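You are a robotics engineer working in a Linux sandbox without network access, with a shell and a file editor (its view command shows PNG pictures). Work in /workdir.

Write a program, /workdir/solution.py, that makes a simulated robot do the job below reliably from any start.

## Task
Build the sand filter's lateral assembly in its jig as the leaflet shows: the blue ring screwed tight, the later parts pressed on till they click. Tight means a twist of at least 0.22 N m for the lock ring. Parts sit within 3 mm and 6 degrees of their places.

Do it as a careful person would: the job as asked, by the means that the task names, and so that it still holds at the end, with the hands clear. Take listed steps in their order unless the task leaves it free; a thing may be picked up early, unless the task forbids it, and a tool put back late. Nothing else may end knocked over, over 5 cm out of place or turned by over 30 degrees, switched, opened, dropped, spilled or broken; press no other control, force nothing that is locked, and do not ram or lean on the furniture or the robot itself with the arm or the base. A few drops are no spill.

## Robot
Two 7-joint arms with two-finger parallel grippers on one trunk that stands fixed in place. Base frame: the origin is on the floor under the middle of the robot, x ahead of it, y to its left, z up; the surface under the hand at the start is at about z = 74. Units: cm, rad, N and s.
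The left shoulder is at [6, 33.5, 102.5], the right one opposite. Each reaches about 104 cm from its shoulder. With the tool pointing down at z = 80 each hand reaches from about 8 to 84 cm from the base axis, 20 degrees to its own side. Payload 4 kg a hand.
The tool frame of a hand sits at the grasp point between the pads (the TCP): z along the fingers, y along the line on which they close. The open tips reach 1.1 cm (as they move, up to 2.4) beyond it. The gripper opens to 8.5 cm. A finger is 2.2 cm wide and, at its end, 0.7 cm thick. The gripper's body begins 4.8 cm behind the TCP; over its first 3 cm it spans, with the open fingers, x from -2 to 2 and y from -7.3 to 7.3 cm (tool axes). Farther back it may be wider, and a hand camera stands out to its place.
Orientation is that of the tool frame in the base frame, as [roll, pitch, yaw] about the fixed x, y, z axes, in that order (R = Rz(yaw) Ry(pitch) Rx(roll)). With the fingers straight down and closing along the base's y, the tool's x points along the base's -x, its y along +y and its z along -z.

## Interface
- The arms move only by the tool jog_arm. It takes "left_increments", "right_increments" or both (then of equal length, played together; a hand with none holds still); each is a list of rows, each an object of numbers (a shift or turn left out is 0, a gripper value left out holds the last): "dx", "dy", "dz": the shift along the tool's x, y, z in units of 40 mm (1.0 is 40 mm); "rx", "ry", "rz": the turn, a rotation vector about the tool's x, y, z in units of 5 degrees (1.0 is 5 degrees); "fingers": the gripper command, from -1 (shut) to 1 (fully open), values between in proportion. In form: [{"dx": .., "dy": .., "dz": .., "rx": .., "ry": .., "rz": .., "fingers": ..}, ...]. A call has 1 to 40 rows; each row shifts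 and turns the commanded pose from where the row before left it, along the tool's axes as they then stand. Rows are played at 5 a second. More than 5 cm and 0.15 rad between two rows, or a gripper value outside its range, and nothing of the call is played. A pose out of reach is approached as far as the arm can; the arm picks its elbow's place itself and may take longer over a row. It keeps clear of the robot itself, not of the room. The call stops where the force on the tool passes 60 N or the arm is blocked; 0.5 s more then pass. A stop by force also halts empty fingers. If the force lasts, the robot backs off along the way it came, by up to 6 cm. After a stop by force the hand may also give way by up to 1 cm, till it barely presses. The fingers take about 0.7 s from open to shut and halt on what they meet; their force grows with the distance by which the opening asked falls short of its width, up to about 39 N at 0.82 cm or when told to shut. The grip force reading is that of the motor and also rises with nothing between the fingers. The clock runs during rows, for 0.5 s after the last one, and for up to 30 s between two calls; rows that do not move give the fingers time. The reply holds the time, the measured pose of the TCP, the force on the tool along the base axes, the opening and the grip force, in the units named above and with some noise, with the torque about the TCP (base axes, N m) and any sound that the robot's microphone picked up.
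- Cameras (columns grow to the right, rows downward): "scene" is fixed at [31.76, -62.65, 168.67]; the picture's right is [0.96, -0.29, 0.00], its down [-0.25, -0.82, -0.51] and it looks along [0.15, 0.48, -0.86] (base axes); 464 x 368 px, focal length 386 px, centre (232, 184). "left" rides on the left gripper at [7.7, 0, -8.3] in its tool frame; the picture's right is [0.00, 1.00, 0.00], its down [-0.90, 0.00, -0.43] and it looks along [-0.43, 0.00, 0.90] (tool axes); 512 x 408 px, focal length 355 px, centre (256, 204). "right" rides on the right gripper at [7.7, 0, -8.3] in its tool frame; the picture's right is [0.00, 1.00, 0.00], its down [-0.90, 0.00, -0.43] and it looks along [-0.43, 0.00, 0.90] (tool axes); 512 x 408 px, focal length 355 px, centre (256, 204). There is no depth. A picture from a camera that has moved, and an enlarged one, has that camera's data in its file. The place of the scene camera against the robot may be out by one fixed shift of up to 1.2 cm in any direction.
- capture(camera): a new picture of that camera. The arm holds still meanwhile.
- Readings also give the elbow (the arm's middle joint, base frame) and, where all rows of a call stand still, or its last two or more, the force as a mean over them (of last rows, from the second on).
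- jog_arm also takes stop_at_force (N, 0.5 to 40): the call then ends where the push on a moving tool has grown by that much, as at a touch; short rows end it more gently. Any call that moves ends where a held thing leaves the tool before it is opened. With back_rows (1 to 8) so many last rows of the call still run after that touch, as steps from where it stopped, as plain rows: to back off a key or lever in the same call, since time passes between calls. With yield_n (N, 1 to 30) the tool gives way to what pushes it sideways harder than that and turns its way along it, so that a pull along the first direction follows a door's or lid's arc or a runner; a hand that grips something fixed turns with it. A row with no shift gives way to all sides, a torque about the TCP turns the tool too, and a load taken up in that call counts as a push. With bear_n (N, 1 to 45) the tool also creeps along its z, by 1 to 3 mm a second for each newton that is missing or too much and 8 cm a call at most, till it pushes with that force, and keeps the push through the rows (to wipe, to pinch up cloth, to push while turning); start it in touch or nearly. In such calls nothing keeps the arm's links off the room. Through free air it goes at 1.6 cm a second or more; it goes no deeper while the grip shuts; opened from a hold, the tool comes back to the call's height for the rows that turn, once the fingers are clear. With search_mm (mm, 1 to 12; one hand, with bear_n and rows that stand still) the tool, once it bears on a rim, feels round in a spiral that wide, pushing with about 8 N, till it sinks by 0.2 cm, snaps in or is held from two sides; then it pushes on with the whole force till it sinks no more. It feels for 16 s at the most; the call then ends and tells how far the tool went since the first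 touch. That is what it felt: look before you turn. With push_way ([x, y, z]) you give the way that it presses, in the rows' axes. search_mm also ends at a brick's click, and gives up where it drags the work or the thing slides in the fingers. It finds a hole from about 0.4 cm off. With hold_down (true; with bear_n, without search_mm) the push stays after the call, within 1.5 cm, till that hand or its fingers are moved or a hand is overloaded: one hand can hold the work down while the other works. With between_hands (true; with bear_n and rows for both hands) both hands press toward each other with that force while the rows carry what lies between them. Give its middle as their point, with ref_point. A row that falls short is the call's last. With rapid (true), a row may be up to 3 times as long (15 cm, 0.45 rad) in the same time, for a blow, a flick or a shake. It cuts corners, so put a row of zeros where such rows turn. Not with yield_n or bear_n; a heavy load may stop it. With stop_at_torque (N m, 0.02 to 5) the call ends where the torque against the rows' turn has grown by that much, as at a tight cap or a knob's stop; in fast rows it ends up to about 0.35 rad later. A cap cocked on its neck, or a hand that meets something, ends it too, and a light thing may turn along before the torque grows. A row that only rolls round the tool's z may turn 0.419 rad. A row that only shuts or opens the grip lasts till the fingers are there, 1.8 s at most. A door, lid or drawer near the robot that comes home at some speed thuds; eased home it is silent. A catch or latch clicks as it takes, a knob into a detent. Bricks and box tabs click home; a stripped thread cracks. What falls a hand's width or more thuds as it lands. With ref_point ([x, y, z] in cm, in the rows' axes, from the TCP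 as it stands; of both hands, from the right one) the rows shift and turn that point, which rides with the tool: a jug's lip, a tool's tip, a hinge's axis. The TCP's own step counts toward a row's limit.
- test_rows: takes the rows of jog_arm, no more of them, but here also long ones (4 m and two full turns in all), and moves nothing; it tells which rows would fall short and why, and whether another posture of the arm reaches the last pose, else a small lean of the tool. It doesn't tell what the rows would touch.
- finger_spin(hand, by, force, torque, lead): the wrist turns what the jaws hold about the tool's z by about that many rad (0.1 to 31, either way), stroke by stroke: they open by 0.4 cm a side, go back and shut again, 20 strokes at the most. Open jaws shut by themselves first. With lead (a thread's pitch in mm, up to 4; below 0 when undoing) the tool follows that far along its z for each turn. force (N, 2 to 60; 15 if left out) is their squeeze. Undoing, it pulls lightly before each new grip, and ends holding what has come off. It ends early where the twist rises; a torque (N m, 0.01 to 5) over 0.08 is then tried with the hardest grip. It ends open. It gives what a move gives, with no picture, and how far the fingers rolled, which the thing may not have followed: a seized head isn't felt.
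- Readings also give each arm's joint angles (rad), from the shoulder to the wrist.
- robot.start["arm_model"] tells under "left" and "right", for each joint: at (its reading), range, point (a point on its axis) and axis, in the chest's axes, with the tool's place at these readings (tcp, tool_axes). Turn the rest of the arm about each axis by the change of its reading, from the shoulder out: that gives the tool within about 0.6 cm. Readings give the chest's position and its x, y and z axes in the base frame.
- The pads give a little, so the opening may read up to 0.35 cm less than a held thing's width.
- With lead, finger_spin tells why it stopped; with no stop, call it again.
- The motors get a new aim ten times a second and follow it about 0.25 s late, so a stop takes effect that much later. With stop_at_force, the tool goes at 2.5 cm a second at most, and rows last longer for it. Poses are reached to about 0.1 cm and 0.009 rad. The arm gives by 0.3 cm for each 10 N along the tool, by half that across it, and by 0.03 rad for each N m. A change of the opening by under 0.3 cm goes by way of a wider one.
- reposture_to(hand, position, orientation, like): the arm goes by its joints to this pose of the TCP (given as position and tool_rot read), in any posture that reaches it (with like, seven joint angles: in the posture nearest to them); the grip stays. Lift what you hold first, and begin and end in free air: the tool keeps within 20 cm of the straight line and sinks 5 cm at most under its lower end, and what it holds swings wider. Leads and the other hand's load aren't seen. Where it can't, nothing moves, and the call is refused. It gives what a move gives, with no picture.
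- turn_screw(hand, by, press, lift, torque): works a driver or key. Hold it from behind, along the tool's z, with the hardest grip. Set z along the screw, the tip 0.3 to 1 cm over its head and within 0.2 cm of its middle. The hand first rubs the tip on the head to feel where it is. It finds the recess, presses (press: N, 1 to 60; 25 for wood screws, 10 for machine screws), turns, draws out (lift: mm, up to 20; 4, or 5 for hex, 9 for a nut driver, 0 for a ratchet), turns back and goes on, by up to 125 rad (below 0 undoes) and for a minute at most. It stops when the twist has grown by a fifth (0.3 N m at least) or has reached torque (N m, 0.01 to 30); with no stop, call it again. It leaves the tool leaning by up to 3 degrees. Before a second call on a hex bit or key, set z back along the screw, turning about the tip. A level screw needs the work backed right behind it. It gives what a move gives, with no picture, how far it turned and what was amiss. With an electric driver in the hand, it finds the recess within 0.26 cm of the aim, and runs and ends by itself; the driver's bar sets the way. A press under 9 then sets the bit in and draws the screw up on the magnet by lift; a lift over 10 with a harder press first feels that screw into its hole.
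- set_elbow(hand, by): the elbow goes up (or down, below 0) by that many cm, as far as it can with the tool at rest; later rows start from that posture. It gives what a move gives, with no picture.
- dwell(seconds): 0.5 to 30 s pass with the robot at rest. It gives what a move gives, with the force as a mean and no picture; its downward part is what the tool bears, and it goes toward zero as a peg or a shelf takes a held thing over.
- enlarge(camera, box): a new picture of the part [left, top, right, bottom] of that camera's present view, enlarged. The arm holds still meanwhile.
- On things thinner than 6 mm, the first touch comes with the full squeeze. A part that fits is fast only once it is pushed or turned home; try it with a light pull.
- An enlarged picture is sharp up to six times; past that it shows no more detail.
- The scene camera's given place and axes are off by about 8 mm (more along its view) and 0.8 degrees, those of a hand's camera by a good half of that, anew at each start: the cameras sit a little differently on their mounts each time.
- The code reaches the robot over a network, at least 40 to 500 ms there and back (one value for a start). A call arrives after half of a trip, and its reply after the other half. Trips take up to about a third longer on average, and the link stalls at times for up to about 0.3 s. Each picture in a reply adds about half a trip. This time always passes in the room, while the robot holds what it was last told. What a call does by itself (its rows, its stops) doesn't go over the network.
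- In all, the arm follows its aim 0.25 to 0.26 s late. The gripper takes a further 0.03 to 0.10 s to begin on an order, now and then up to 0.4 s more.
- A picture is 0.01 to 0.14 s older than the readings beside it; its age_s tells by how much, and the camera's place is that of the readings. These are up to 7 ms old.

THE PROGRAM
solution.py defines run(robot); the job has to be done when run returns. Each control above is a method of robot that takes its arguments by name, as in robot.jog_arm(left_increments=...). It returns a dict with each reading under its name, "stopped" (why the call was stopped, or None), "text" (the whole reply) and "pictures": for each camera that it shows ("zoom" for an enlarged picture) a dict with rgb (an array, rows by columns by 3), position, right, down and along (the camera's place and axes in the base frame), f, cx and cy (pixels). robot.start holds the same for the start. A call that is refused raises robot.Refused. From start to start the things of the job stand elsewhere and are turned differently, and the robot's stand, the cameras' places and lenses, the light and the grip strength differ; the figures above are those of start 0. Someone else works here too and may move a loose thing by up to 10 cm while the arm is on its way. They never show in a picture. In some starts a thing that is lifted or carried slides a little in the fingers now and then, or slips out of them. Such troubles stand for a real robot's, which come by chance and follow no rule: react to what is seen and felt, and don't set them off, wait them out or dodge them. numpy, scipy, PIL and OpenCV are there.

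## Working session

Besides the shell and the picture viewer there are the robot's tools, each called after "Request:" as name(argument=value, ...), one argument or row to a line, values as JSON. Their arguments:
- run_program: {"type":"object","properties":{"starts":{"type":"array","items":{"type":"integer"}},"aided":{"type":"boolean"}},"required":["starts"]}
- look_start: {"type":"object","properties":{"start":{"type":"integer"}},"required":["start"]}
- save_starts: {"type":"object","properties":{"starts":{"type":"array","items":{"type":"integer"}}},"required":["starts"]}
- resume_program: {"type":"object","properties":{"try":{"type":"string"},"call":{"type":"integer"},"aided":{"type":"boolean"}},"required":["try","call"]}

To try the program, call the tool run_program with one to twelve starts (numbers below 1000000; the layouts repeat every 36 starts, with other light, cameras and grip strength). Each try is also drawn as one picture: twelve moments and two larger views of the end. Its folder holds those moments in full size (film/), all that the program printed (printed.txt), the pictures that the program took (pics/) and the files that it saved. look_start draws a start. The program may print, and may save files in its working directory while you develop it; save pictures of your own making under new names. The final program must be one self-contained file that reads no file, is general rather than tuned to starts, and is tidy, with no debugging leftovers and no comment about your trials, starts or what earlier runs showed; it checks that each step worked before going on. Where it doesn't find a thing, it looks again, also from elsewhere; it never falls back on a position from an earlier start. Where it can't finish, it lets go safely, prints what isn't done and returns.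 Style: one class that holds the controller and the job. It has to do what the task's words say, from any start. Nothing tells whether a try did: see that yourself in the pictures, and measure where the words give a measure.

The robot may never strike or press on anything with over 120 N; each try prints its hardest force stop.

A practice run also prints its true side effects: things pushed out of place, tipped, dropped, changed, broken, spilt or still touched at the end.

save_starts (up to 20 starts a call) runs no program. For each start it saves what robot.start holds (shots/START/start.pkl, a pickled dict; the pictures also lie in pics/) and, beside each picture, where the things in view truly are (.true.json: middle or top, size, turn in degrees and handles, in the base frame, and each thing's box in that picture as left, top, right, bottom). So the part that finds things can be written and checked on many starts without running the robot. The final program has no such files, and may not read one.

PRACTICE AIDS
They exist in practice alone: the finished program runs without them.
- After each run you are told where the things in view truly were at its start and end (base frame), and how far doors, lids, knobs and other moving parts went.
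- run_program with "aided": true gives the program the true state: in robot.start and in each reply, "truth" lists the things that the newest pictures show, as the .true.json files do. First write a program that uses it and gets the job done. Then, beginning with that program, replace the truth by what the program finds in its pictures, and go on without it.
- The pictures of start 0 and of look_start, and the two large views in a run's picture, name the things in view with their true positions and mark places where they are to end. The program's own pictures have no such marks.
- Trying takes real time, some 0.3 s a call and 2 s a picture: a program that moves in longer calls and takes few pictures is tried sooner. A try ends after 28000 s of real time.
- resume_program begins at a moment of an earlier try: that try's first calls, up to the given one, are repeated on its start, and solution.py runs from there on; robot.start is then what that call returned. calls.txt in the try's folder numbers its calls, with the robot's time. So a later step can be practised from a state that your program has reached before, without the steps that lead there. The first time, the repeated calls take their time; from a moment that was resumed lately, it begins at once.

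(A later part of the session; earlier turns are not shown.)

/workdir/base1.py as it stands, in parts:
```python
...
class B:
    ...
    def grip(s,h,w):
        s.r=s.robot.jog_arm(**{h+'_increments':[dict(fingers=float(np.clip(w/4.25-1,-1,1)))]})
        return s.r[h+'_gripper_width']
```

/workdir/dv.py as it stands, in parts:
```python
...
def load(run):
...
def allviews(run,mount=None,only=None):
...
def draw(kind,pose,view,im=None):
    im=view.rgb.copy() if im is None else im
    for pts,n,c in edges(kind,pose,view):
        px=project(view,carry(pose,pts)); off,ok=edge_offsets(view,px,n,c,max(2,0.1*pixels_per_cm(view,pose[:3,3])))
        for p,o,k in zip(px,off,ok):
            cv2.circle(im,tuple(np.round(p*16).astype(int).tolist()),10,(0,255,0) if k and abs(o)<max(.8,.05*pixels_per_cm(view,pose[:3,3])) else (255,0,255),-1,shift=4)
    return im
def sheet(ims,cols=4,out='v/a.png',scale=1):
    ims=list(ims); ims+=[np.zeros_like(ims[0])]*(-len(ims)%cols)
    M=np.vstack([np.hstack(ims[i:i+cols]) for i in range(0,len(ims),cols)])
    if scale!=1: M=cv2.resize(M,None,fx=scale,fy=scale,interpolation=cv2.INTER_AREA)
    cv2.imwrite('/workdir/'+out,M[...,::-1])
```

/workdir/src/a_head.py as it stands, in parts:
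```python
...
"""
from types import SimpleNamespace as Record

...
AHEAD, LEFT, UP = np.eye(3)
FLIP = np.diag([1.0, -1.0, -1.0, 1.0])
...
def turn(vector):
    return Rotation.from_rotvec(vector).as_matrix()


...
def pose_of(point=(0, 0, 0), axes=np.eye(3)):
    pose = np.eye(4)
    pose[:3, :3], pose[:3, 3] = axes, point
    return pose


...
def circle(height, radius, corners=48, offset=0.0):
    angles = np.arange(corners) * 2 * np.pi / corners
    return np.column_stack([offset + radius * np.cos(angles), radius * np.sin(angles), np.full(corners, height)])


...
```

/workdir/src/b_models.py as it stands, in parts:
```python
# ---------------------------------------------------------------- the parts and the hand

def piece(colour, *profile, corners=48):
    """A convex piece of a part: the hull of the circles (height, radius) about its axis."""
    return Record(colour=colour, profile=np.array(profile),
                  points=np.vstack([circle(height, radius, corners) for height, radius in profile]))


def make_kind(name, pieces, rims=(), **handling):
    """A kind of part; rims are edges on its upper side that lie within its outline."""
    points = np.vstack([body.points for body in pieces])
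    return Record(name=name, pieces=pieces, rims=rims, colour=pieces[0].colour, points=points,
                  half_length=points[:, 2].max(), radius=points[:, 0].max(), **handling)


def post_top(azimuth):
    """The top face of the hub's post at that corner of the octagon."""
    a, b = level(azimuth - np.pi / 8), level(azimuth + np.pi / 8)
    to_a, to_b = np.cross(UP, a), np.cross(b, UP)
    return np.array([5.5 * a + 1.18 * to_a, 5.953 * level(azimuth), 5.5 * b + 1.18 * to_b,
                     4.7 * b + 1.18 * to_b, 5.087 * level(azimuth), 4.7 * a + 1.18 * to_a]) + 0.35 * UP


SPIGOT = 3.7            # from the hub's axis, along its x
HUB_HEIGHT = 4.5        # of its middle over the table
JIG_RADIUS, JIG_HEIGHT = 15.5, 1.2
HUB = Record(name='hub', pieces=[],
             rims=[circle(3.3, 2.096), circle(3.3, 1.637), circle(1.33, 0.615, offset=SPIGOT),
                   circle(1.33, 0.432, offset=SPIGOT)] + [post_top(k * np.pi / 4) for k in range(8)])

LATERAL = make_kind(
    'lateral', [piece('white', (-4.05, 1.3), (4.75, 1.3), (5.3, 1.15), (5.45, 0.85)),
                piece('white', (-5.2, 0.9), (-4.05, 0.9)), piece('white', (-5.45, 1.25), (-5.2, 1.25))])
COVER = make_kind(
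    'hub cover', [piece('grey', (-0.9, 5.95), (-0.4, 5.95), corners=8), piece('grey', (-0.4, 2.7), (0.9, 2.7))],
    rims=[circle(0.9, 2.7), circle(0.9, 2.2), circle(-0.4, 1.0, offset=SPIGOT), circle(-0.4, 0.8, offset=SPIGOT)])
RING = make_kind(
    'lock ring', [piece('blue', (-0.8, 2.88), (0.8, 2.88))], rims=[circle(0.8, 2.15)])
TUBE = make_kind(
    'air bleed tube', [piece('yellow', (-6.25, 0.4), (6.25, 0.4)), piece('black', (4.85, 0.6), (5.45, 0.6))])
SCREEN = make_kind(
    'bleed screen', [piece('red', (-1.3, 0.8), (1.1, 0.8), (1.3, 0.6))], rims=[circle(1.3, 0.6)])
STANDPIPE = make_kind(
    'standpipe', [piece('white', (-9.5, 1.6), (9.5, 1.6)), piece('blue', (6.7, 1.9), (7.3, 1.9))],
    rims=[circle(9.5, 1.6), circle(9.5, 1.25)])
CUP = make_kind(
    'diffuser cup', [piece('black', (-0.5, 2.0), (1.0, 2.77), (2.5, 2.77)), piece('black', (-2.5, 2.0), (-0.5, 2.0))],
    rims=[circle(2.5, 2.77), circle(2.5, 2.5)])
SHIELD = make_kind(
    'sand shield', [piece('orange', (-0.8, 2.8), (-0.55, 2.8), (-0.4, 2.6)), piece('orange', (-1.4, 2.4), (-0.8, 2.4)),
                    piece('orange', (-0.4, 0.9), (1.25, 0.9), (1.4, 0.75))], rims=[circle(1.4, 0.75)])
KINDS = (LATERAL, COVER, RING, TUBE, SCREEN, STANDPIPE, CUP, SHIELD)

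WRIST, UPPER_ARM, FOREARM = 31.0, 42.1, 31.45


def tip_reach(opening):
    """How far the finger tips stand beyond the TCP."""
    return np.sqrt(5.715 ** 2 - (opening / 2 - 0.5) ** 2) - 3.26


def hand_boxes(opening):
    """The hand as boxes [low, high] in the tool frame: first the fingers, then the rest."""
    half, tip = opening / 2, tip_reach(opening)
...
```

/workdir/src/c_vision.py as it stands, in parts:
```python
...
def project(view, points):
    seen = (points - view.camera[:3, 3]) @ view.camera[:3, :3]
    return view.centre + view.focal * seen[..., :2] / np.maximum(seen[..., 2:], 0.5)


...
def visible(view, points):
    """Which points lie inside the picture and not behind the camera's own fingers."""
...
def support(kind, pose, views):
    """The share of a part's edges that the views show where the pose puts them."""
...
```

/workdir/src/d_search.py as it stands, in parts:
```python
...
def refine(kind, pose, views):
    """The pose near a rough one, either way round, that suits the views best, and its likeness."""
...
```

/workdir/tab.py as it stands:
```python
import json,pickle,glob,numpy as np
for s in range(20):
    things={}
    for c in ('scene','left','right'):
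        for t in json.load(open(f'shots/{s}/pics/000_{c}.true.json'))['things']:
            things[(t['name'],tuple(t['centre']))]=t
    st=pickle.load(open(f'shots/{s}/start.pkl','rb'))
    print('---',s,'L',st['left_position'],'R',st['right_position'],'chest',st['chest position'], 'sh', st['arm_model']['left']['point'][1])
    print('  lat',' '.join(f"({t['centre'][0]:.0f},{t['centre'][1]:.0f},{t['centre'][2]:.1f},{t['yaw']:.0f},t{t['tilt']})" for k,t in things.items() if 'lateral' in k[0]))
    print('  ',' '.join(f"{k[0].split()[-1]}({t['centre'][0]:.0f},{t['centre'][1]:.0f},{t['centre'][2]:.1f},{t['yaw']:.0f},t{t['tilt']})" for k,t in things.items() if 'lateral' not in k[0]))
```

```bash
cd /workdir && python3 tab.py | head -120; ls start0/pics runs/016_start0 runs/016_start0/pics; cat mont.py
```

```text
--- 0 L [43.04, 16.15, 106.49] R [43.23, -15.68, 106.55] chest [-0.0, 0.01, 102.48] sh [6.02, 33.54, 0.0]
  lat (37,36,75.2,98,t1) (30,-6,75.2,-83,t144) (35,11,75.2,176,t1) (50,35,75.2,-164,t1) (36,-31,76.1,-90,t1) (36,-21,75.2,171,t1) (69,-16,75.2,-115,t1) (39,-44,75.2,-109,t1)
   cover(64,21,74.9,-49,t0) ring(68,-3,74.8,-27,t0) standpipe(50,-26,84.4,6,t0) tube(64,-28,82.0,-58,t0) screen(46,-42,75.3,30,t0) cup(56,-44,76.5,174,t0) shield(69,40,75.4,-133,t0) hub(50,-6,78.5,-90,t0)
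--- 1 L [47.17, 27.01, 104.98] R [52.2, -15.0, 102.08] chest [-0.0, -0.0, 102.48] sh [5.77, 33.49, 0.0]
  lat (37,4,75.2,-77,t1) (41,29,76.1,-3,t1) (40,19,75.2,-155,t1) (65,46,75.2,-80,t1) (46,-34,75.2,-139,t1) (42,-13,75.8,31,t13) (72,-8,75.2,-29,t1) (56,-21,76.1,-90,t1) (48,-21,74.6,-90,t0) (48,30,74.6,-90,t0)
   cover(69,29,74.9,-51,t0) ring(51,44,74.8,137,t0) standpipe(67,-33,83.5,92,t0) tube(69,-18,82.0,-93,t0) cup(59,-35,76.5,-13,t0) shield(41,45,75.4,-53,t0)
--- 2 L [41.96, 18.76, 110.78] R [44.39, -11.92, 106.63] chest [0.01, -0.0, 102.49] sh [5.95, 33.53, 0.0]
  lat (52,38,75.2,33,t1) (50,20,76.1,95,t1) (42,12,75.2,109,t1) (77,32,75.2,103,t1) (47,-46,75.2,-8,t1) (57,-26,76.1,177,t1) (77,-13,75.2,32,t1) (54,-45,75.3,-43,t36)
   cover(74,18,74.9,-80,t0) ring(67,32,74.8,-82,t0) standpipe(60,-16,84.7,-90,t0) tube(74,-30,82.0,-101,t0) screen(66,-50,75.3,17,t0) cup(74,-48,76.5,-45,t0) shield(67,41,75.4,55,t0) hub(60,-6,78.5,-90,t0)
--- 3 L [48.26, 40.04, 109.27] R [37.5, -3.06, 108.55] chest [-0.0, -0.01, 102.46] sh [6.29, 33.45, 0.0]
  lat (34,35,76.1,94,t1) (42,31,76.2,91,t1) (41,56,75.2,179,t1) (48,36,76.1,94,t1) (37,-3,75.2,147,t1) (43,-34,75.2,-86,t1) (31,-15,75.2,-84,t1) (58,-16,75.2,-71,t144) (41,35,74.6,-86,t0)
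   cover(64,38,74.9,-108,t0) ring(64,53,74.8,-147,t0) standpipe(58,-34,83.5,101,t0) tube(64,-9,82.0,-92,t0) screen(35,-26,75.3,-110,t0) cup(50,-31,76.5,162,t0) shield(52,52,75.4,-67,t0)
--- 4 L [49.42, 22.61, 106.37] R [44.69, -10.85, 104.58] chest [-0.0, 0.01, 102.48] sh [5.94, 33.53, 0.0]
  lat (28,32,76.1,55,t1) (35,27,76.1,96,t1) (36,18,75.2,-4,t126) (45,25,76.1,-79,t2) (29,-15,75.6,92,t9) (61,-14,75.2,13,t1) (66,-32,75.2,-74,t1) (47,-24,76.1,-85,t1)
   cover(59,26,74.9,-48,t0) ring(53,41,74.8,-34,t0) standpipe(55,2,84.7,-32,t0) tube(56,-24,82.0,-85,t0) screen(46,-36,75.3,-96,t0) cup(36,-39,76.5,-165,t0) shield(43,46,75.4,125,t0) hub(44,-0,78.5,-90,t0)
--- 5 L [45.06, 30.41, 106.1] R [44.96, -9.73, 103.32] chest [0.02, 0.01, 102.47] sh [5.61, 33.37, 0.0]
  lat (32,14,75.2,-77,t1) (40,23,76.1,-89,t1) (45,24,76.1,89,t1) (50,24,76.1,89,t1) (55,-24,75.2,72,t1) (40,-28,76.1,-79,t1) (44,-27,76.1,-79,t1) (42,-42,75.2,-157,t1)
   cover(62,24,74.9,-50,t0) ring(54,48,74.8,-44,t0) standpipe(34,-11,83.5,67,t0) tube(63,-20,82.0,-79,t0) screen(64,-13,75.3,3,t0) cup(82,-32,76.5,-54,t0) shield(44,39,75.4,14,t0) hub(50,-0,78.5,-90,t0)
--- 6 L [49.02, 23.46, 100.57] R [44.24, -12.61, 105.91] chest [-0.0, -0.01, 102.48] sh [5.74, 33.47, 0.0]
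  lat (41,25,76.1,90,t1) (50,17,75.2,-1,t1) (69,14,75.2,133,t1) (40,36,75.2,169,t1) (36,-18,75.2,86,t1) (37,10,75.2,75,t1) (48,-40,75.2,-88,t1) (71,-14,75.2,78,t144) (48,25,74.6,-90,t0)
   cover(68,30,74.9,-169,t0) ring(44,44,74.8,15,t0) standpipe(75,-33,83.5,29,t0) tube(64,-29,82.0,-86,t0) screen(39,-40,75.3,-23,t0) cup(54,-39,76.5,94,t0) shield(59,46,75.4,131,t0)
--- 7 L [42.43, 17.73, 109.29] R [41.14, -20.52, 108.51] chest [-0.01, -0.01, 102.49] sh [5.96, 33.54, 0.0]
  lat (36,20,76.1,90,t1) (41,20,76.1,90,t1) (32,7,75.2,-83,t1) (46,39,75.2,64,t1) (36,-31,76.1,-30,t1) (34,-19,75.2,112,t1) (46,-45,75.2,-8,t1) (71,-27,75.2,87,t1) (44,20,74.6,-90,t0)
   cover(66,22,74.9,-57,t0) ring(67,38,74.8,173,t0) standpipe(61,-23,83.5,107,t0) tube(62,-28,82.0,-97,t0) screen(32,-43,75.3,135,t0) cup(61,-46,76.5,15,t0) shield(37,34,75.4,-92,t0)
--- 8 L [46.83, 43.63, 105.05] R [45.48, -6.76, 102.27] chest [-0.01, -0.01, 102.48] sh [6.09, 33.53, 0.0]
  lat (32,26,75.8,71,t7) (63,56,75.2,14,t1) (44,35,76.1,90,t1) (49,34,76.1,-88,t1) (44,-12,76.1,-89,t1) (32,-23,75.2,94,t1) (49,-17,76.1,-90,t1) (54,-17,76.1,-90,t1) (47,-17,74.6,-90,t0)
   cover(61,36,74.9,19,t0) ring(36,53,74.8,64,t0) standpipe(62,-7,78.0,172,t83) tube(71,-12,82.0,-111,t0) screen(62,-9,75.3,126,t0) cup(56,-29,76.5,0,t0) shield(46,52,75.4,21,t0)
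--- 9 L [45.06, 30.42, 103.67] R [53.63, -8.61, 102.0] chest [-0.01, -0.01, 102.49] sh [5.61, 33.37, 0.0]
  lat (36,18,75.2,70,t1) (40,33,76.1,84,t1) (45,33,76.1,84,t1) (57,34,75.7,32,t112) (36,-25,76.1,93,t1) (65,-35,75.2,92,t1) (38,-13,75.2,-5,t1) (61,-21,75.2,-93,t1)
   cover(62,23,74.9,-118,t0) ring(71,44,74.8,-135,t0) standpipe(68,2,83.5,-139,t0) tube(72,-15,82.0,-124,t0) screen(69,-33,75.3,8,t0) cup(38,-35,76.5,95,t0) shield(40,48,75.4,-114,t0) hub(50,4,78.5,-90,t0)
--- 10 L [49.74, 38.2, 100.45] R [45.52, -6.49, 102.96] chest [0.01, 0.01, 102.49] sh [6.22, 33.49, 0.0]
  lat (39,19,75.6,-125,t7) (57,53,75.2,156,t1) (51,30,76.1,90,t1) (56,43,75.2,171,t1) (38,-5,75.2,-80,t1) (40,-36,75.2,69,t1) (67,-15,75.2,-3,t1) (53,-42,75.2,140,t1) (48,30,74.6,-90,t0)
   cover(67,24,74.9,-85,t0) ring(69,43,74.8,170,t0) standpipe(85,-38,75.6,44,t90) tube(71,-22,82.0,-92,t0) screen(51,-12,75.3,-78,t0) cup(63,-33,76.5,97,t0) shield(41,49,75.4,54,t0)
--- 11 L [50.52, 20.02, 101.71] R [49.8, -21.67, 101.21] chest [-0.01, -0.01, 102.47] sh [5.93, 33.53, 0.0]
  lat (45,26,75.9,102,t9) (42,10,75.2,-79,t54) (55,18,76.1,88,t1) (60,18,76.1,88,t1) (45,-22,75.2,167,t1) (51,-31,76.1,-90,t1) (56,-31,76.1,-90,t1) (50,-44,75.2,-90,t1) (53,18,74.6,-92,t0) (54,-31,74.6,-90,t0)
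   cover(75,16,74.9,86,t0) ring(63,31,74.8,-69,t0) standpipe(79,-26,83.5,-49,t0) tube(74,-23,82.0,-110,t0) cup(81,-43,76.5,-115,t0) shield(52,44,75.4,-99,t0)
--- 12 L [50.3, 20.56, 100.24] R [43.64, -14.46, 110.68] chest [0.02, 0.02, 102.48] sh [5.85, 33.52, 0.0]
  lat (41,17,75.2,24,t1) (71,26,75.2,-164,t1) (51,30,76.1,90,t1) (70,16,75.2,-15,t1) (39,-32,75.8,-117,t7) (75,-1,75.2,105,t1) (68,-36,75.2,-117,t1) (65,-10,75.2,31,t1) (48,30,74.6,-90,t0)
   cover(69,50,74.9,140,t0) ring(50,48,74.8,8,t0) standpipe(77,-24,83.5,-166,t0) tube(68,-18,82.0,-90,t0) screen(79,-30,75.3,-58,t0) cup(53,-39,76.5,-93,t0) shield(73,35,75.4,-40,t0)
--- 13 L [43.74, 14.15, 108.39] R [48.72, -24.12, 105.07] chest [-0.01, -0.01, 102.48] sh [6.05, 33.53, 0.0]
  lat (46,11,75.2,9,t1) (36,5,75.2,-87,t1) (37,19,75.2,-88,t1) (71,-1,75.2,-70,t1) (43,-32,76.1,-90,t1) (46,-46,75.2,-177,t1) (41,-18,75.2,-61,t1) (52,-32,76.1,154,t1) (50,-32,74.6,-90,t0)
   cover(69,16,74.9,-8,t0) ring(69,36,74.8,-146,t0) standpipe(75,-42,83.5,5,t0) tube(71,-31,82.0,-88,t0) screen(60,-42,75.3,-88,t0) cup(68,-48,76.5,-173,t0) shield(49,34,75.4,96,t0)
--- 14 L [54.97, 31.86, 100.27] R [49.43, -22.6, 102.88] chest [-0.01, 0.0, 102.49] sh [5.77, 33.48, 0.0]
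  lat (40,8,75.2,-153,t1) (46,20,76.1,90,t1) (51,20,76.1,90,t1) (43,34,75.2,76,t1) (42,-18,75.2,143,t1) (38,-50,75.2,160,t54) (61,-22,75.2,8,t1) (56,-31,76.1,-90,t1) (48,20,74.6,-90,t0)
   cover(68,23,74.9,-41,t0) ring(69,43,74.8,128,t0) standpipe(55,-47,75.7,0,t89) tube(79,-23,82.0,-72,t0) screen(75,-37,75.3,-133,t0) cup(63,-43,76.5,68,t0) shield(59,40,75.4,20,t0)
--- 15 L [45.17, 30.28, 106.01] R [37.53, -2.42, 103.59] chest [-0.0, 0.0, 102.47] sh [5.62, 33.38, 0.0]
  lat (38,38,76.0,76,t9) (41,17,75.2,39,t1) (50,31,76.1,-3,t1) (62,53,75.2,-151,t1) (37,-24,75.2,-93,t1) (49,-21,76.1,-109,t1) (38,-3,75.2,94,t1) (58,-24,76.1,-109,t1) (47,31,74.6,-89,t0)
   cover(71,23,74.9,73,t0) ring(81,42,74.8,138,t0) standpipe(76,-12,75.8,34,t89) tube(71,-16,82.0,-114,t0) screen(80,-29,75.3,-150,t0) cup(52,-36,76.5,-27,t0) shield(49,44,75.4,-179,t0)
--- 16 L [42.54, 17.39, 106.6] R [51.45, -17.54, 101.33] chest [-0.02, -0.01, 102.48] sh [6.02, 33.54, 0.0]
  lat (51,27,76.1,92,t1) (48,8,75.2,-110,t1) (60,16,75.2,-172,t144) (86,38,75.2,9,t1) (52,-14,75.2,132,t1) (46,-27,75.2,85,t1) (60,-40,75.2,160,t1) (66,-26,76.1,-90,t1) (58,-26,74.6,-90,t0)
   cover(78,25,74.9,-53,t0) ring(50,44,74.8,35,t0) standpipe(86,-34,83.5,-127,t0) tube(81,-16,82.0,-96,t0) screen(70,-40,75.3,-75,t0) cup(78,-34,76.5,-11,t0) shield(61,44,75.4,176,t0)
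--- 17 L [46.93, 41.58, 106.75] R [37.63, -0.76, 106.26] chest [-0.02, -0.01, 102.48] sh [6.31, 33.44, 0.0]
  lat (37,36,76.1,92,t1) (42,36,76.1,92,t1) (31,23,75.2,96,t1) (51,36,76.1,92,t1) (30,-19,75.2,88,t162) (42,-17,76.1,-91,t1) (65,-3,75.2,37,t1) (56,-18,75.2,103,t144) (44,36,74.6,-88,t0)
   cover(65,28,74.9,16,t0) ring(69,42,74.8,171,t0) standpipe(69,10,83.5,8,t0) tube(62,-14,82.0,-90,t0) screen(70,-17,75.3,-81,t0) cup(45,-28,76.5,-177,t0) shield(45,50,75.4,-92,t0)
--- 18 L [49.84, 38.05, 107.85] R [45.75, -4.52, 100.24] chest [0.01, 0.01, 102.49] sh [6.25, 33.48, 0.0]
  lat (34,39,76.1,81,t1) (39,38,76.1,81,t1) (38,25,75.2,3,t1) (73,50,75.2,116,t1) (37,-38,75.2,45,t54) (40,-32,75.2,160,t54) (56,-8,75.2,2,t1) (31,9,75.2,84,t1)
   cover(62,34,74.9,-50,t0) ring(61,48,74.8,-70,t0) standpipe(70,-19,83.5,109,t0) tube(62,-14,82.0,-90,t0) screen(72,-30,75.3,35,t0) cup(55,-32,76.5,-86,t0) shield(44,57,75.4,-29,t0) hub(50,10,78.5,-90,t0)
--- 19 L [47.25, 26.82, 105.24] R [50.62, -19.78, 103.65] chest [-0.02, -0.0, 102.48] sh [5.92, 33.53, 0.0]
  lat (31,9,75.2,-141,t1) (46,39,75.2,-73,t1) (40,21,76.1,90,t1) (45,21,76.1,90,t1) (32,-30,76.1,-85,t1) (37,-42,75.2,24,t1) (61,-17,75.2,95,t1) (36,-49,75.2,13,t1)
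   cover(58,19,74.9,-56,t0) ring(63,35,74.8,-93,t0) standpipe(67,-38,83.5,151,t0) tube(57,-28,82.0,-91,t0) screen(27,-18,75.3,165,t0) cup(56,-44,76.5,162,t0) shield(38,40,75.4,-158,t0) hub(44,-6,78.5,-90,t0)
runs/016_start0:
calls.txt
film
film.png
log.pkl
pics
printed.txt
solution.py

runs/016_start0/pics:
000_left.json
000_left.png
000_right.json
000_right.png
000_scene.json
000_scene.png
005_left.json
005_left.png
007_left.json
007_left.png
009_left.json
009_left.png
012_left.json
012_left.png
016_right.json
016_right.png
018_right.json
018_right.png
021_right.json
021_right.png
023_right.json
023_right.png
026_zoom.json
026_zoom.png
028_zoom.json
028_zoom.png
031_zoom.json
031_zoom.png
033_zoom.json
033_zoom.png
036_zoom.json
036_zoom.png
038_zoom.json
038_zoom.png
042_zoom.json
042_zoom.png
045_zoom.json
045_zoom.png
047_zoom.json
047_zoom.png
050_zoom.json
050_zoom.png
052_zoom.json
052_zoom.png
055_zoom.json
055_zoom.png

start0/pics:
000_left.json
000_left.png
000_right.json
000_right.png
000_scene.json
000_scene.png
import sys
from PIL import Image, ImageDraw
def mont(files,out,cols=3,scale=1.0,label=True):
    ims=[Image.open(f).convert('RGB') for f in files]
    w=int(max(i.width for i in ims)*scale);h=int(max(i.height for i in ims)*scale)
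    rows=(len(ims)+cols-1)//cols
    M=Image.new('RGB',(w*cols,h*rows))
    for k,i in enumerate(ims):
        i=i.resize((int(i.width*scale),int(i.height*scale)),Image.LANCZOS)
        if label: ImageDraw.Draw(i).text((3,3),files[k].replace('pics/','')[-32:],fill=(255,255,0))
        M.paste(i,((k%cols)*w,(k//cols)*h))
    M.save(out)
if __name__=='__main__':
    mont(sys.argv[4:],sys.argv[1],int(sys.argv[2]),float(sys.argv[3]))
```

View /workdir/start0/pics/000_scene.png

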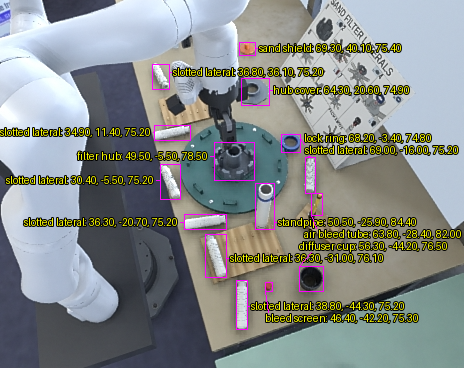

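```bash
cd /workdir && python3 -c "
from dv import *
C=pickle.load(open('cals.pkl','rb'))
V=[v for v in allviews('015_start8',C['015_start8']['mount']) if not v.zoom]
sheet([v.rgb for v in V],4,scale=0.9)
for v in V: print(v.hand,v.camera[:3,3],v.camera[:3,2])
for t in C['015_start8']['truth']: print(t['name'],t['centre'],t.get('size'),t.get('yaw'))
"; cat exp2.py | head -90
```

```text
left [ 43.462  49.57  128.508] [-0.227 -0.097 -0.969]
left [ 44.978   8.8   128.35 ] [-0.207  0.129 -0.97 ]
left [ 65.546  12.392 129.005] [-0.051  0.02  -0.998]
left [ 62.984  42.119 129.007] [-0.046 -0.01  -0.999]
right [ 42.971 -48.751 127.471] [-0.223  0.102 -0.969]
right [ 44.334  -8.996 127.092] [-0.211 -0.128 -0.969]
right [ 65.228 -12.283 127.578] [-0.053 -0.008 -0.999]
right [ 62.921 -41.844 127.719] [-0.054  0.009 -0.999]
slotted lateral [31.9, 26.0, 75.8] [10.9, 2.6, 2.6] 71.0
slotted lateral [63.0, 56.3, 75.2] [10.9, 2.6, 2.6] 14.0
slotted lateral [44.4, 34.8, 76.1] [10.9, 2.6, 2.6] 90.0
slotted lateral [49.0, 33.6, 76.1] [10.9, 2.6, 2.6] -88.0
slotted lateral [44.4, -12.0, 76.1] [10.9, 2.6, 2.6] -89.0
slotted lateral [31.9, -22.9, 75.2] [10.9, 2.6, 2.6] 94.0
slotted lateral [49.2, -16.8, 76.1] [10.9, 2.6, 2.6] -90.0
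slotted lateral [54.0, -16.9, 76.1] [10.9, 2.6, 2.6] -90.0
hub cover [61.0, 36.1, 74.9] [11.9, 11.9, 1.8] 19.0
lock ring [36.1, 53.0, 74.8] [5.8, 5.8, 1.6] 64.0
standpipe [61.6, -6.9, 78.0] [3.8, 3.8, 19.0] 172.0
air bleed tube [71.4, -11.8, 82.0] [1.2, 1.2, 12.5] -111.0
bleed screen [61.8, -8.9, 75.3] [1.6, 1.6, 2.6] 126.0
diffuser cup [56.5, -29.3, 76.5] [5.6, 5.6, 5.0] 0.0
sand shield [46.2, 52.3, 75.4] [5.6, 5.6, 2.8] 21.0
lateral board [46.8, -16.8, 74.6] [12.4, 19.4, 1.3] -90.0
lateral board [42.0, 34.8, 74.6] [12.4, 19.4, 1.3] -90.0
filter hub [49.5, 9.5, 78.5] [11.9, 11.9, 6.6] -90.0
leaflet [84.6, 16.8, 87.3] [42.0, 19.3, 26.5] -96.0
sample tube [45.5, 65.0, 77.8] [2.5, 2.5, 7.6] -90.0
stirrer [54.5, 68.5, 79.2] [1.4, 1.4, 9.2] -90.0
pink washcloth [50.9, -57.3, 75.8] None None
def run(robot):
    b=B(robot); h='right'
    b.r=robot.dwell(seconds=0.5)
    b.move(h,[45,-10,104])
    pick2(b,h,'standpipe',[50.5,-25.9],9.75,frame(np.pi/2),5,105)
    b.move(h,H+[0,0,105],frame(0)); b.move(h,H+[0,0,102.5]);robot.capture(camera=h); tr(b,'pipe')
    b.move(h,H+[0,0,95],step=0.2,stop_at_force=3); brief(b,h,'pipe'); tr(b,'pipe'); robot.capture(camera=h)
    if 'snap' not in b.r['text']: search(b,h,20); tr(b,'pipe')
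    b.grip(h,5); b.move(h,H+[0,0,106]); tr(b,'pipe')
    b.move(h,[56,-44,106],frame(0))
    pick2(b,h,'cup',[56.3,-44.2],3.2,frame(0),7.5,106)
    b.move(h,H+[0,0,106],frame(0)); b.move(h,H+[0,0,103.5]);robot.capture(camera=h); tr(b,'cup')
    b.move(h,H+[0,0,97],step=0.2,stop_at_force=3); brief(b,h,'cup'); tr(b,'cup'); robot.capture(camera=h)
    if 'snap' not in b.r['text']: search(b,h,20); tr(b,'cup')
    b.grip(h,7.5); b.move(h,H+[0,0,108]); tr(b,'cup'); b.move(h,[40,-45,110],frame(2))
    h='left'
    pick2(b,h,'shield',[69.3,40.1],2.0,frame(0),4,108)
    b.move(h,H+[0,0,108],frame(0)); b.move(h,H+[0,0,105.5]);robot.capture(camera=h); tr(b,'shield')
    b.move(h,H+[0,0,100],step=0.2,stop_at_force=3); brief(b,h,'shield'); tr(b,'shield'); robot.capture(camera=h)
    if 'snap' not in b.r['text']: search(b,h,20); tr(b,'shield')
    b.grip(h,4); b.move(h,H+[0,0,109]); tr(b,'shield');robot.capture(camera=h)
```

View /workdir/v/a.png

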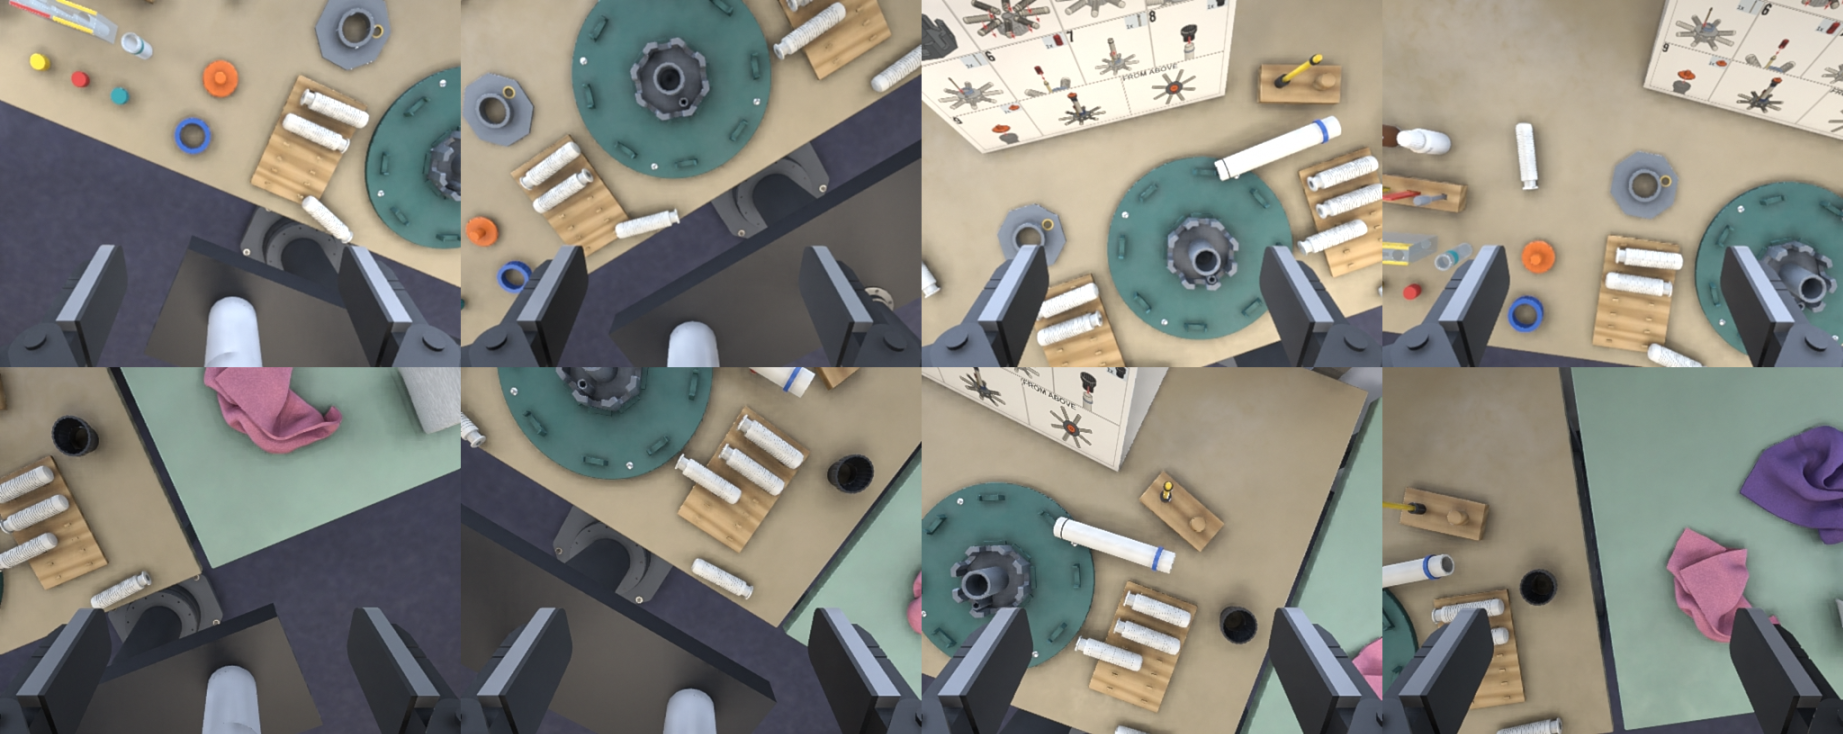

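```bash
cd /workdir && python3 - <<'E'
import re
s=open('src/b_models.py').read()
a=s.index("def make_kind"); b=s.index("def post_top")
s=s[:a]+'''def grip(station, slant, bite, width):
    """The tool's pose on a part, slanted from its upper end, the tips bite cm past its axis at station."""
    axes = turn(LEFT * slant) @ FLIP[:3, :3]
    return pose_of(UP * station + axes[:, 2] * (bite - tip_reach(width)), axes)


def make_grips(width, floor, stations, depths):
    """Grips from the upper end down to floor and grips from the side, each with its drawback."""
    grips = [(grip(floor + 1.1 * abs(np.sin(slant)), slant, 0, width), 4 * slant ** 2)
             for slant in (np.radians(np.arange(-30, 31, 10)) if floor is not None else ())]
    for station, depth, slant in product(stations, depths, np.radians([45, 60, 75, 90, 105, 120, 135])):
        sine, cosine = np.sin(slant), abs(np.cos(slant))
        pose = grip(station, slant, (depth - 1.1 * cosine) / sine, width)
        drawback = 0.5 / depth + 0.8 * cosine / depth + 0.2 * abs(station - stations[0])
        grips += [(pose, drawback), (pose @ pose_of(axes=turn(UP * np.pi)), drawback)]
    return np.array([pose for pose, _ in grips]), np.array([drawback for _, drawback in grips])


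def make_kind(name, pieces, rims, seats, entry, width, floor=None, stations=(), depths=(), clicks=False, sure=0.55):
    """A kind of part.

    rims are edges on its upper side within its outline, seats its poses on the hub, entry the height
    over a seat at which it first meets the assembly, and sure the likeness that tells it from other things.
    """
    points = np.vstack([body.points for body in pieces])
    grips, drawbacks = make_grips(width, floor, stations, depths)
    return Record(name=name, pieces=pieces, rims=rims, seats=seats, entry=entry, width=width, clicks=clicks,
                  sure=sure, grips=grips, drawbacks=drawbacks, colour=pieces[0].colour, points=points,
                  half_length=points[:, 2].max(), radius=points[:, 0].max())


'''+s[b:]
a=s.index("SPIGOT = 3.7"); b=s.index("WRIST, UPPER_ARM")
s=s[:a]+'''SPIGOT = 3.7            # from the hub's axis, along its x
HUB_HEIGHT = 4.5        # of its middle over the table
JIG_RADIUS, JIG_HEIGHT = 15.8, 1.2
THREAD_LENGTH, THREAD_PITCH_MM, TIGHT_TORQUE = 0.9, 3, 0.3
SLOTS = [turn(UP * (k + 0.5) * np.pi / 4) for k in range(8)]
HUB = Record(name='hub', pieces=[],
             rims=[circle(3.3, 2.096), circle(3.3, 1.637), circle(1.33, 0.615, offset=SPIGOT),
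                   circle(1.33, 0.432, offset=SPIGOT)] + [post_top(k * np.pi / 4) for k in range(8)])

LATERAL = make_kind(
    'lateral',
    [piece('white', (-3.99, 1.3), (4.69, 1.3), (5.13, 1.18), (5.42, 0.8)),
     piece('white', (-5.23, 0.9), (-3.99, 0.9)), piece('white', (-5.42, 1.25), (-5.23, 1.25))],
    rims=[], seats=[pose_of(slot @ (9.73, 0, -1.4), slot @ np.column_stack([UP, -LEFT, AHEAD])) for slot in SLOTS],
    entry=3.05, width=2.6, stations=(0, -1.4, 1.2), depths=(0.7, 0.35), sure=0.6)
COVER = make_kind(
    'hub cover', [piece('grey', (-0.9, 5.91), (-0.37, 5.91), corners=8), piece('grey', (-0.37, 2.7), (0.9, 2.7))],
    rims=[circle(0.9, 2.7), circle(0.9, 2.18), circle(-0.38, 0.94, offset=SPIGOT), circle(-0.38, 0.725, offset=SPIGOT)],
    seats=[pose_of((0, 0, 1.2))], entry=3.0, width=5.4, floor=-0.2)
RING = make_kind(
    'lock ring', [piece('blue', (-0.8, 2.9), (0.8, 2.9))],
    rims=[circle(0.8, 2.15)], seats=[pose_of((0, 0, 3.8))], entry=0.3, width=5.8, floor=-0.45)
TUBE = make_kind(
    'air bleed tube', [piece('yellow', (-6.25, 0.365), (6.13, 0.365), (6.25, 0.31)),
                       piece('black', (4.87, 0.59), (5.47, 0.59))],
    rims=[], seats=[pose_of((SPIGOT, 0, 4.9))], entry=2.7, width=1.2, floor=3.5, stations=(5.0,), depths=(0.35,),
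    clicks=True, sure=0.35)
SCREEN = make_kind(
    'bleed screen', [piece('red', (-1.3, 0.8), (1.1, 0.8), (1.3, 0.6))],
    rims=[circle(1.3, 0.6)], seats=[pose_of((SPIGOT, 0, 11.7))], entry=0.75, width=1.6, floor=-0.8,
    stations=(0.2,), depths=(0.5,), clicks=True)
STANDPIPE = make_kind(
    'standpipe', [piece('white', (-9.5, 1.6), (9.5, 1.6)), piece('blue', (6.7, 1.9), (7.3, 1.9))],
    rims=[circle(9.5, 1.6), circle(9.5, 1.25)], seats=[pose_of((0, 0, 9.2))], entry=3.6, width=3.2, floor=7.5,
    stations=(3.5, 1.0), depths=(1.1, 0.6), clicks=True)
CUP = make_kind(
    'diffuser cup', [piece('black', (-0.4, 1.98), (1.14, 2.79), (2.5, 2.79)), piece('black', (-2.5, 1.98), (-0.4, 1.98))],
    rims=[circle(2.5, 2.79), circle(2.5, 2.5)], seats=[pose_of((0, 0, 19.2))], entry=2.0, width=5.6, floor=0.6,
    stations=(1.6,), depths=(1.4,), clicks=True, sure=0.4)
SHIELD = make_kind(
    'sand shield', [piece('orange', (-0.84, 2.8), (-0.6, 2.8), (-0.37, 2.53)), piece('orange', (-1.4, 2.26), (-0.84, 2.4)),
                    piece('orange', (-0.37, 0.89), (1.13, 0.89), (1.4, 0.73))],
    rims=[circle(1.4, 0.73)], seats=[pose_of((0, 0, 22.5))], entry=0.6, width=1.8, floor=-0.2, clicks=True)
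KINDS = (LATERAL, COVER, RING, TUBE, SCREEN, STANDPIPE, CUP, SHIELD)
'''
hand=open('src/b_models.py').read(); hand=hand[hand.index("WRIST, UPPER_ARM"):]
s=s.replace("# ---------------------------------------------------------------- the parts and the hand\n\n","# ---------------------------------------------------------------- the hand\n\n"+hand.rstrip()+"\n\n\n# ---------------------------------------------------------------- the parts\n\n")
open('src/b_models.py','w').write(s+"\n\n")
h=open('src/a_head.py').read().replace("from types import","from itertools import product\nfrom types import")
open('src/a_head.py','w').write(h)
E
python3 - <<'E'
from dv import *
C=pickle.load(open('cals.pkl','rb'))
d,L=load('015_start8'); print(L[0][3]['arm_model']['left']['range'])
ims=[]
for run in ['015_start8','016_start0','016_start11','016_start15']:
    V=[v for v in allviews(run,C[run]['mount']) if not v.zoom]
    t=[t for t in C[run]['truth'] if 'cup' in t['name']][0]; P=pose_of(t['centre'])
    S=[v for v in V if visible(v,P[None,:3,3])[0]][:3]
    P2,sc=refine(CUP,P,S); print(run,sc,support(CUP,P2,S),P2[:3,3]-P[:3,3])
    for v in S[:2]:
        c=np.round(project(v,P[:3,3])).astype(int)
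        for im in (v.rgb,draw(CUP,P2,v),np.dstack([v.masks['black']*255]*3)):
            ims.append(cv2.resize(cv2.getRectSubPix(im,(70,70),c.astype(float).tolist()),None,fx=4,fy=4,interpolation=cv2.INTER_NEAREST))
sheet(ims,6)
E
```

```text
[[-3.05433, 3.05433], [-2.19911, 2.19911], [-3.05433, 3.05433], [0.03491, 2.53073], [-3.05433, 3.05433], [-2.04204, 2.04204], [-3.05433, 3.05433]]
015_start8 0.47291011669513655 0.5770491803278689 [-0.131  0.1    0.018]
016_start0 0.23645878533452278 0.3759124087591241 [ 0.001 -0.029 -0.132]
016_start11 0.4816462192064648 0.6144578313253012 [ 0.068 -0.025  0.012]
016_start15 0.7201028376812026 0.8333333333333334 [-0.075  0.007 -0.075]
```

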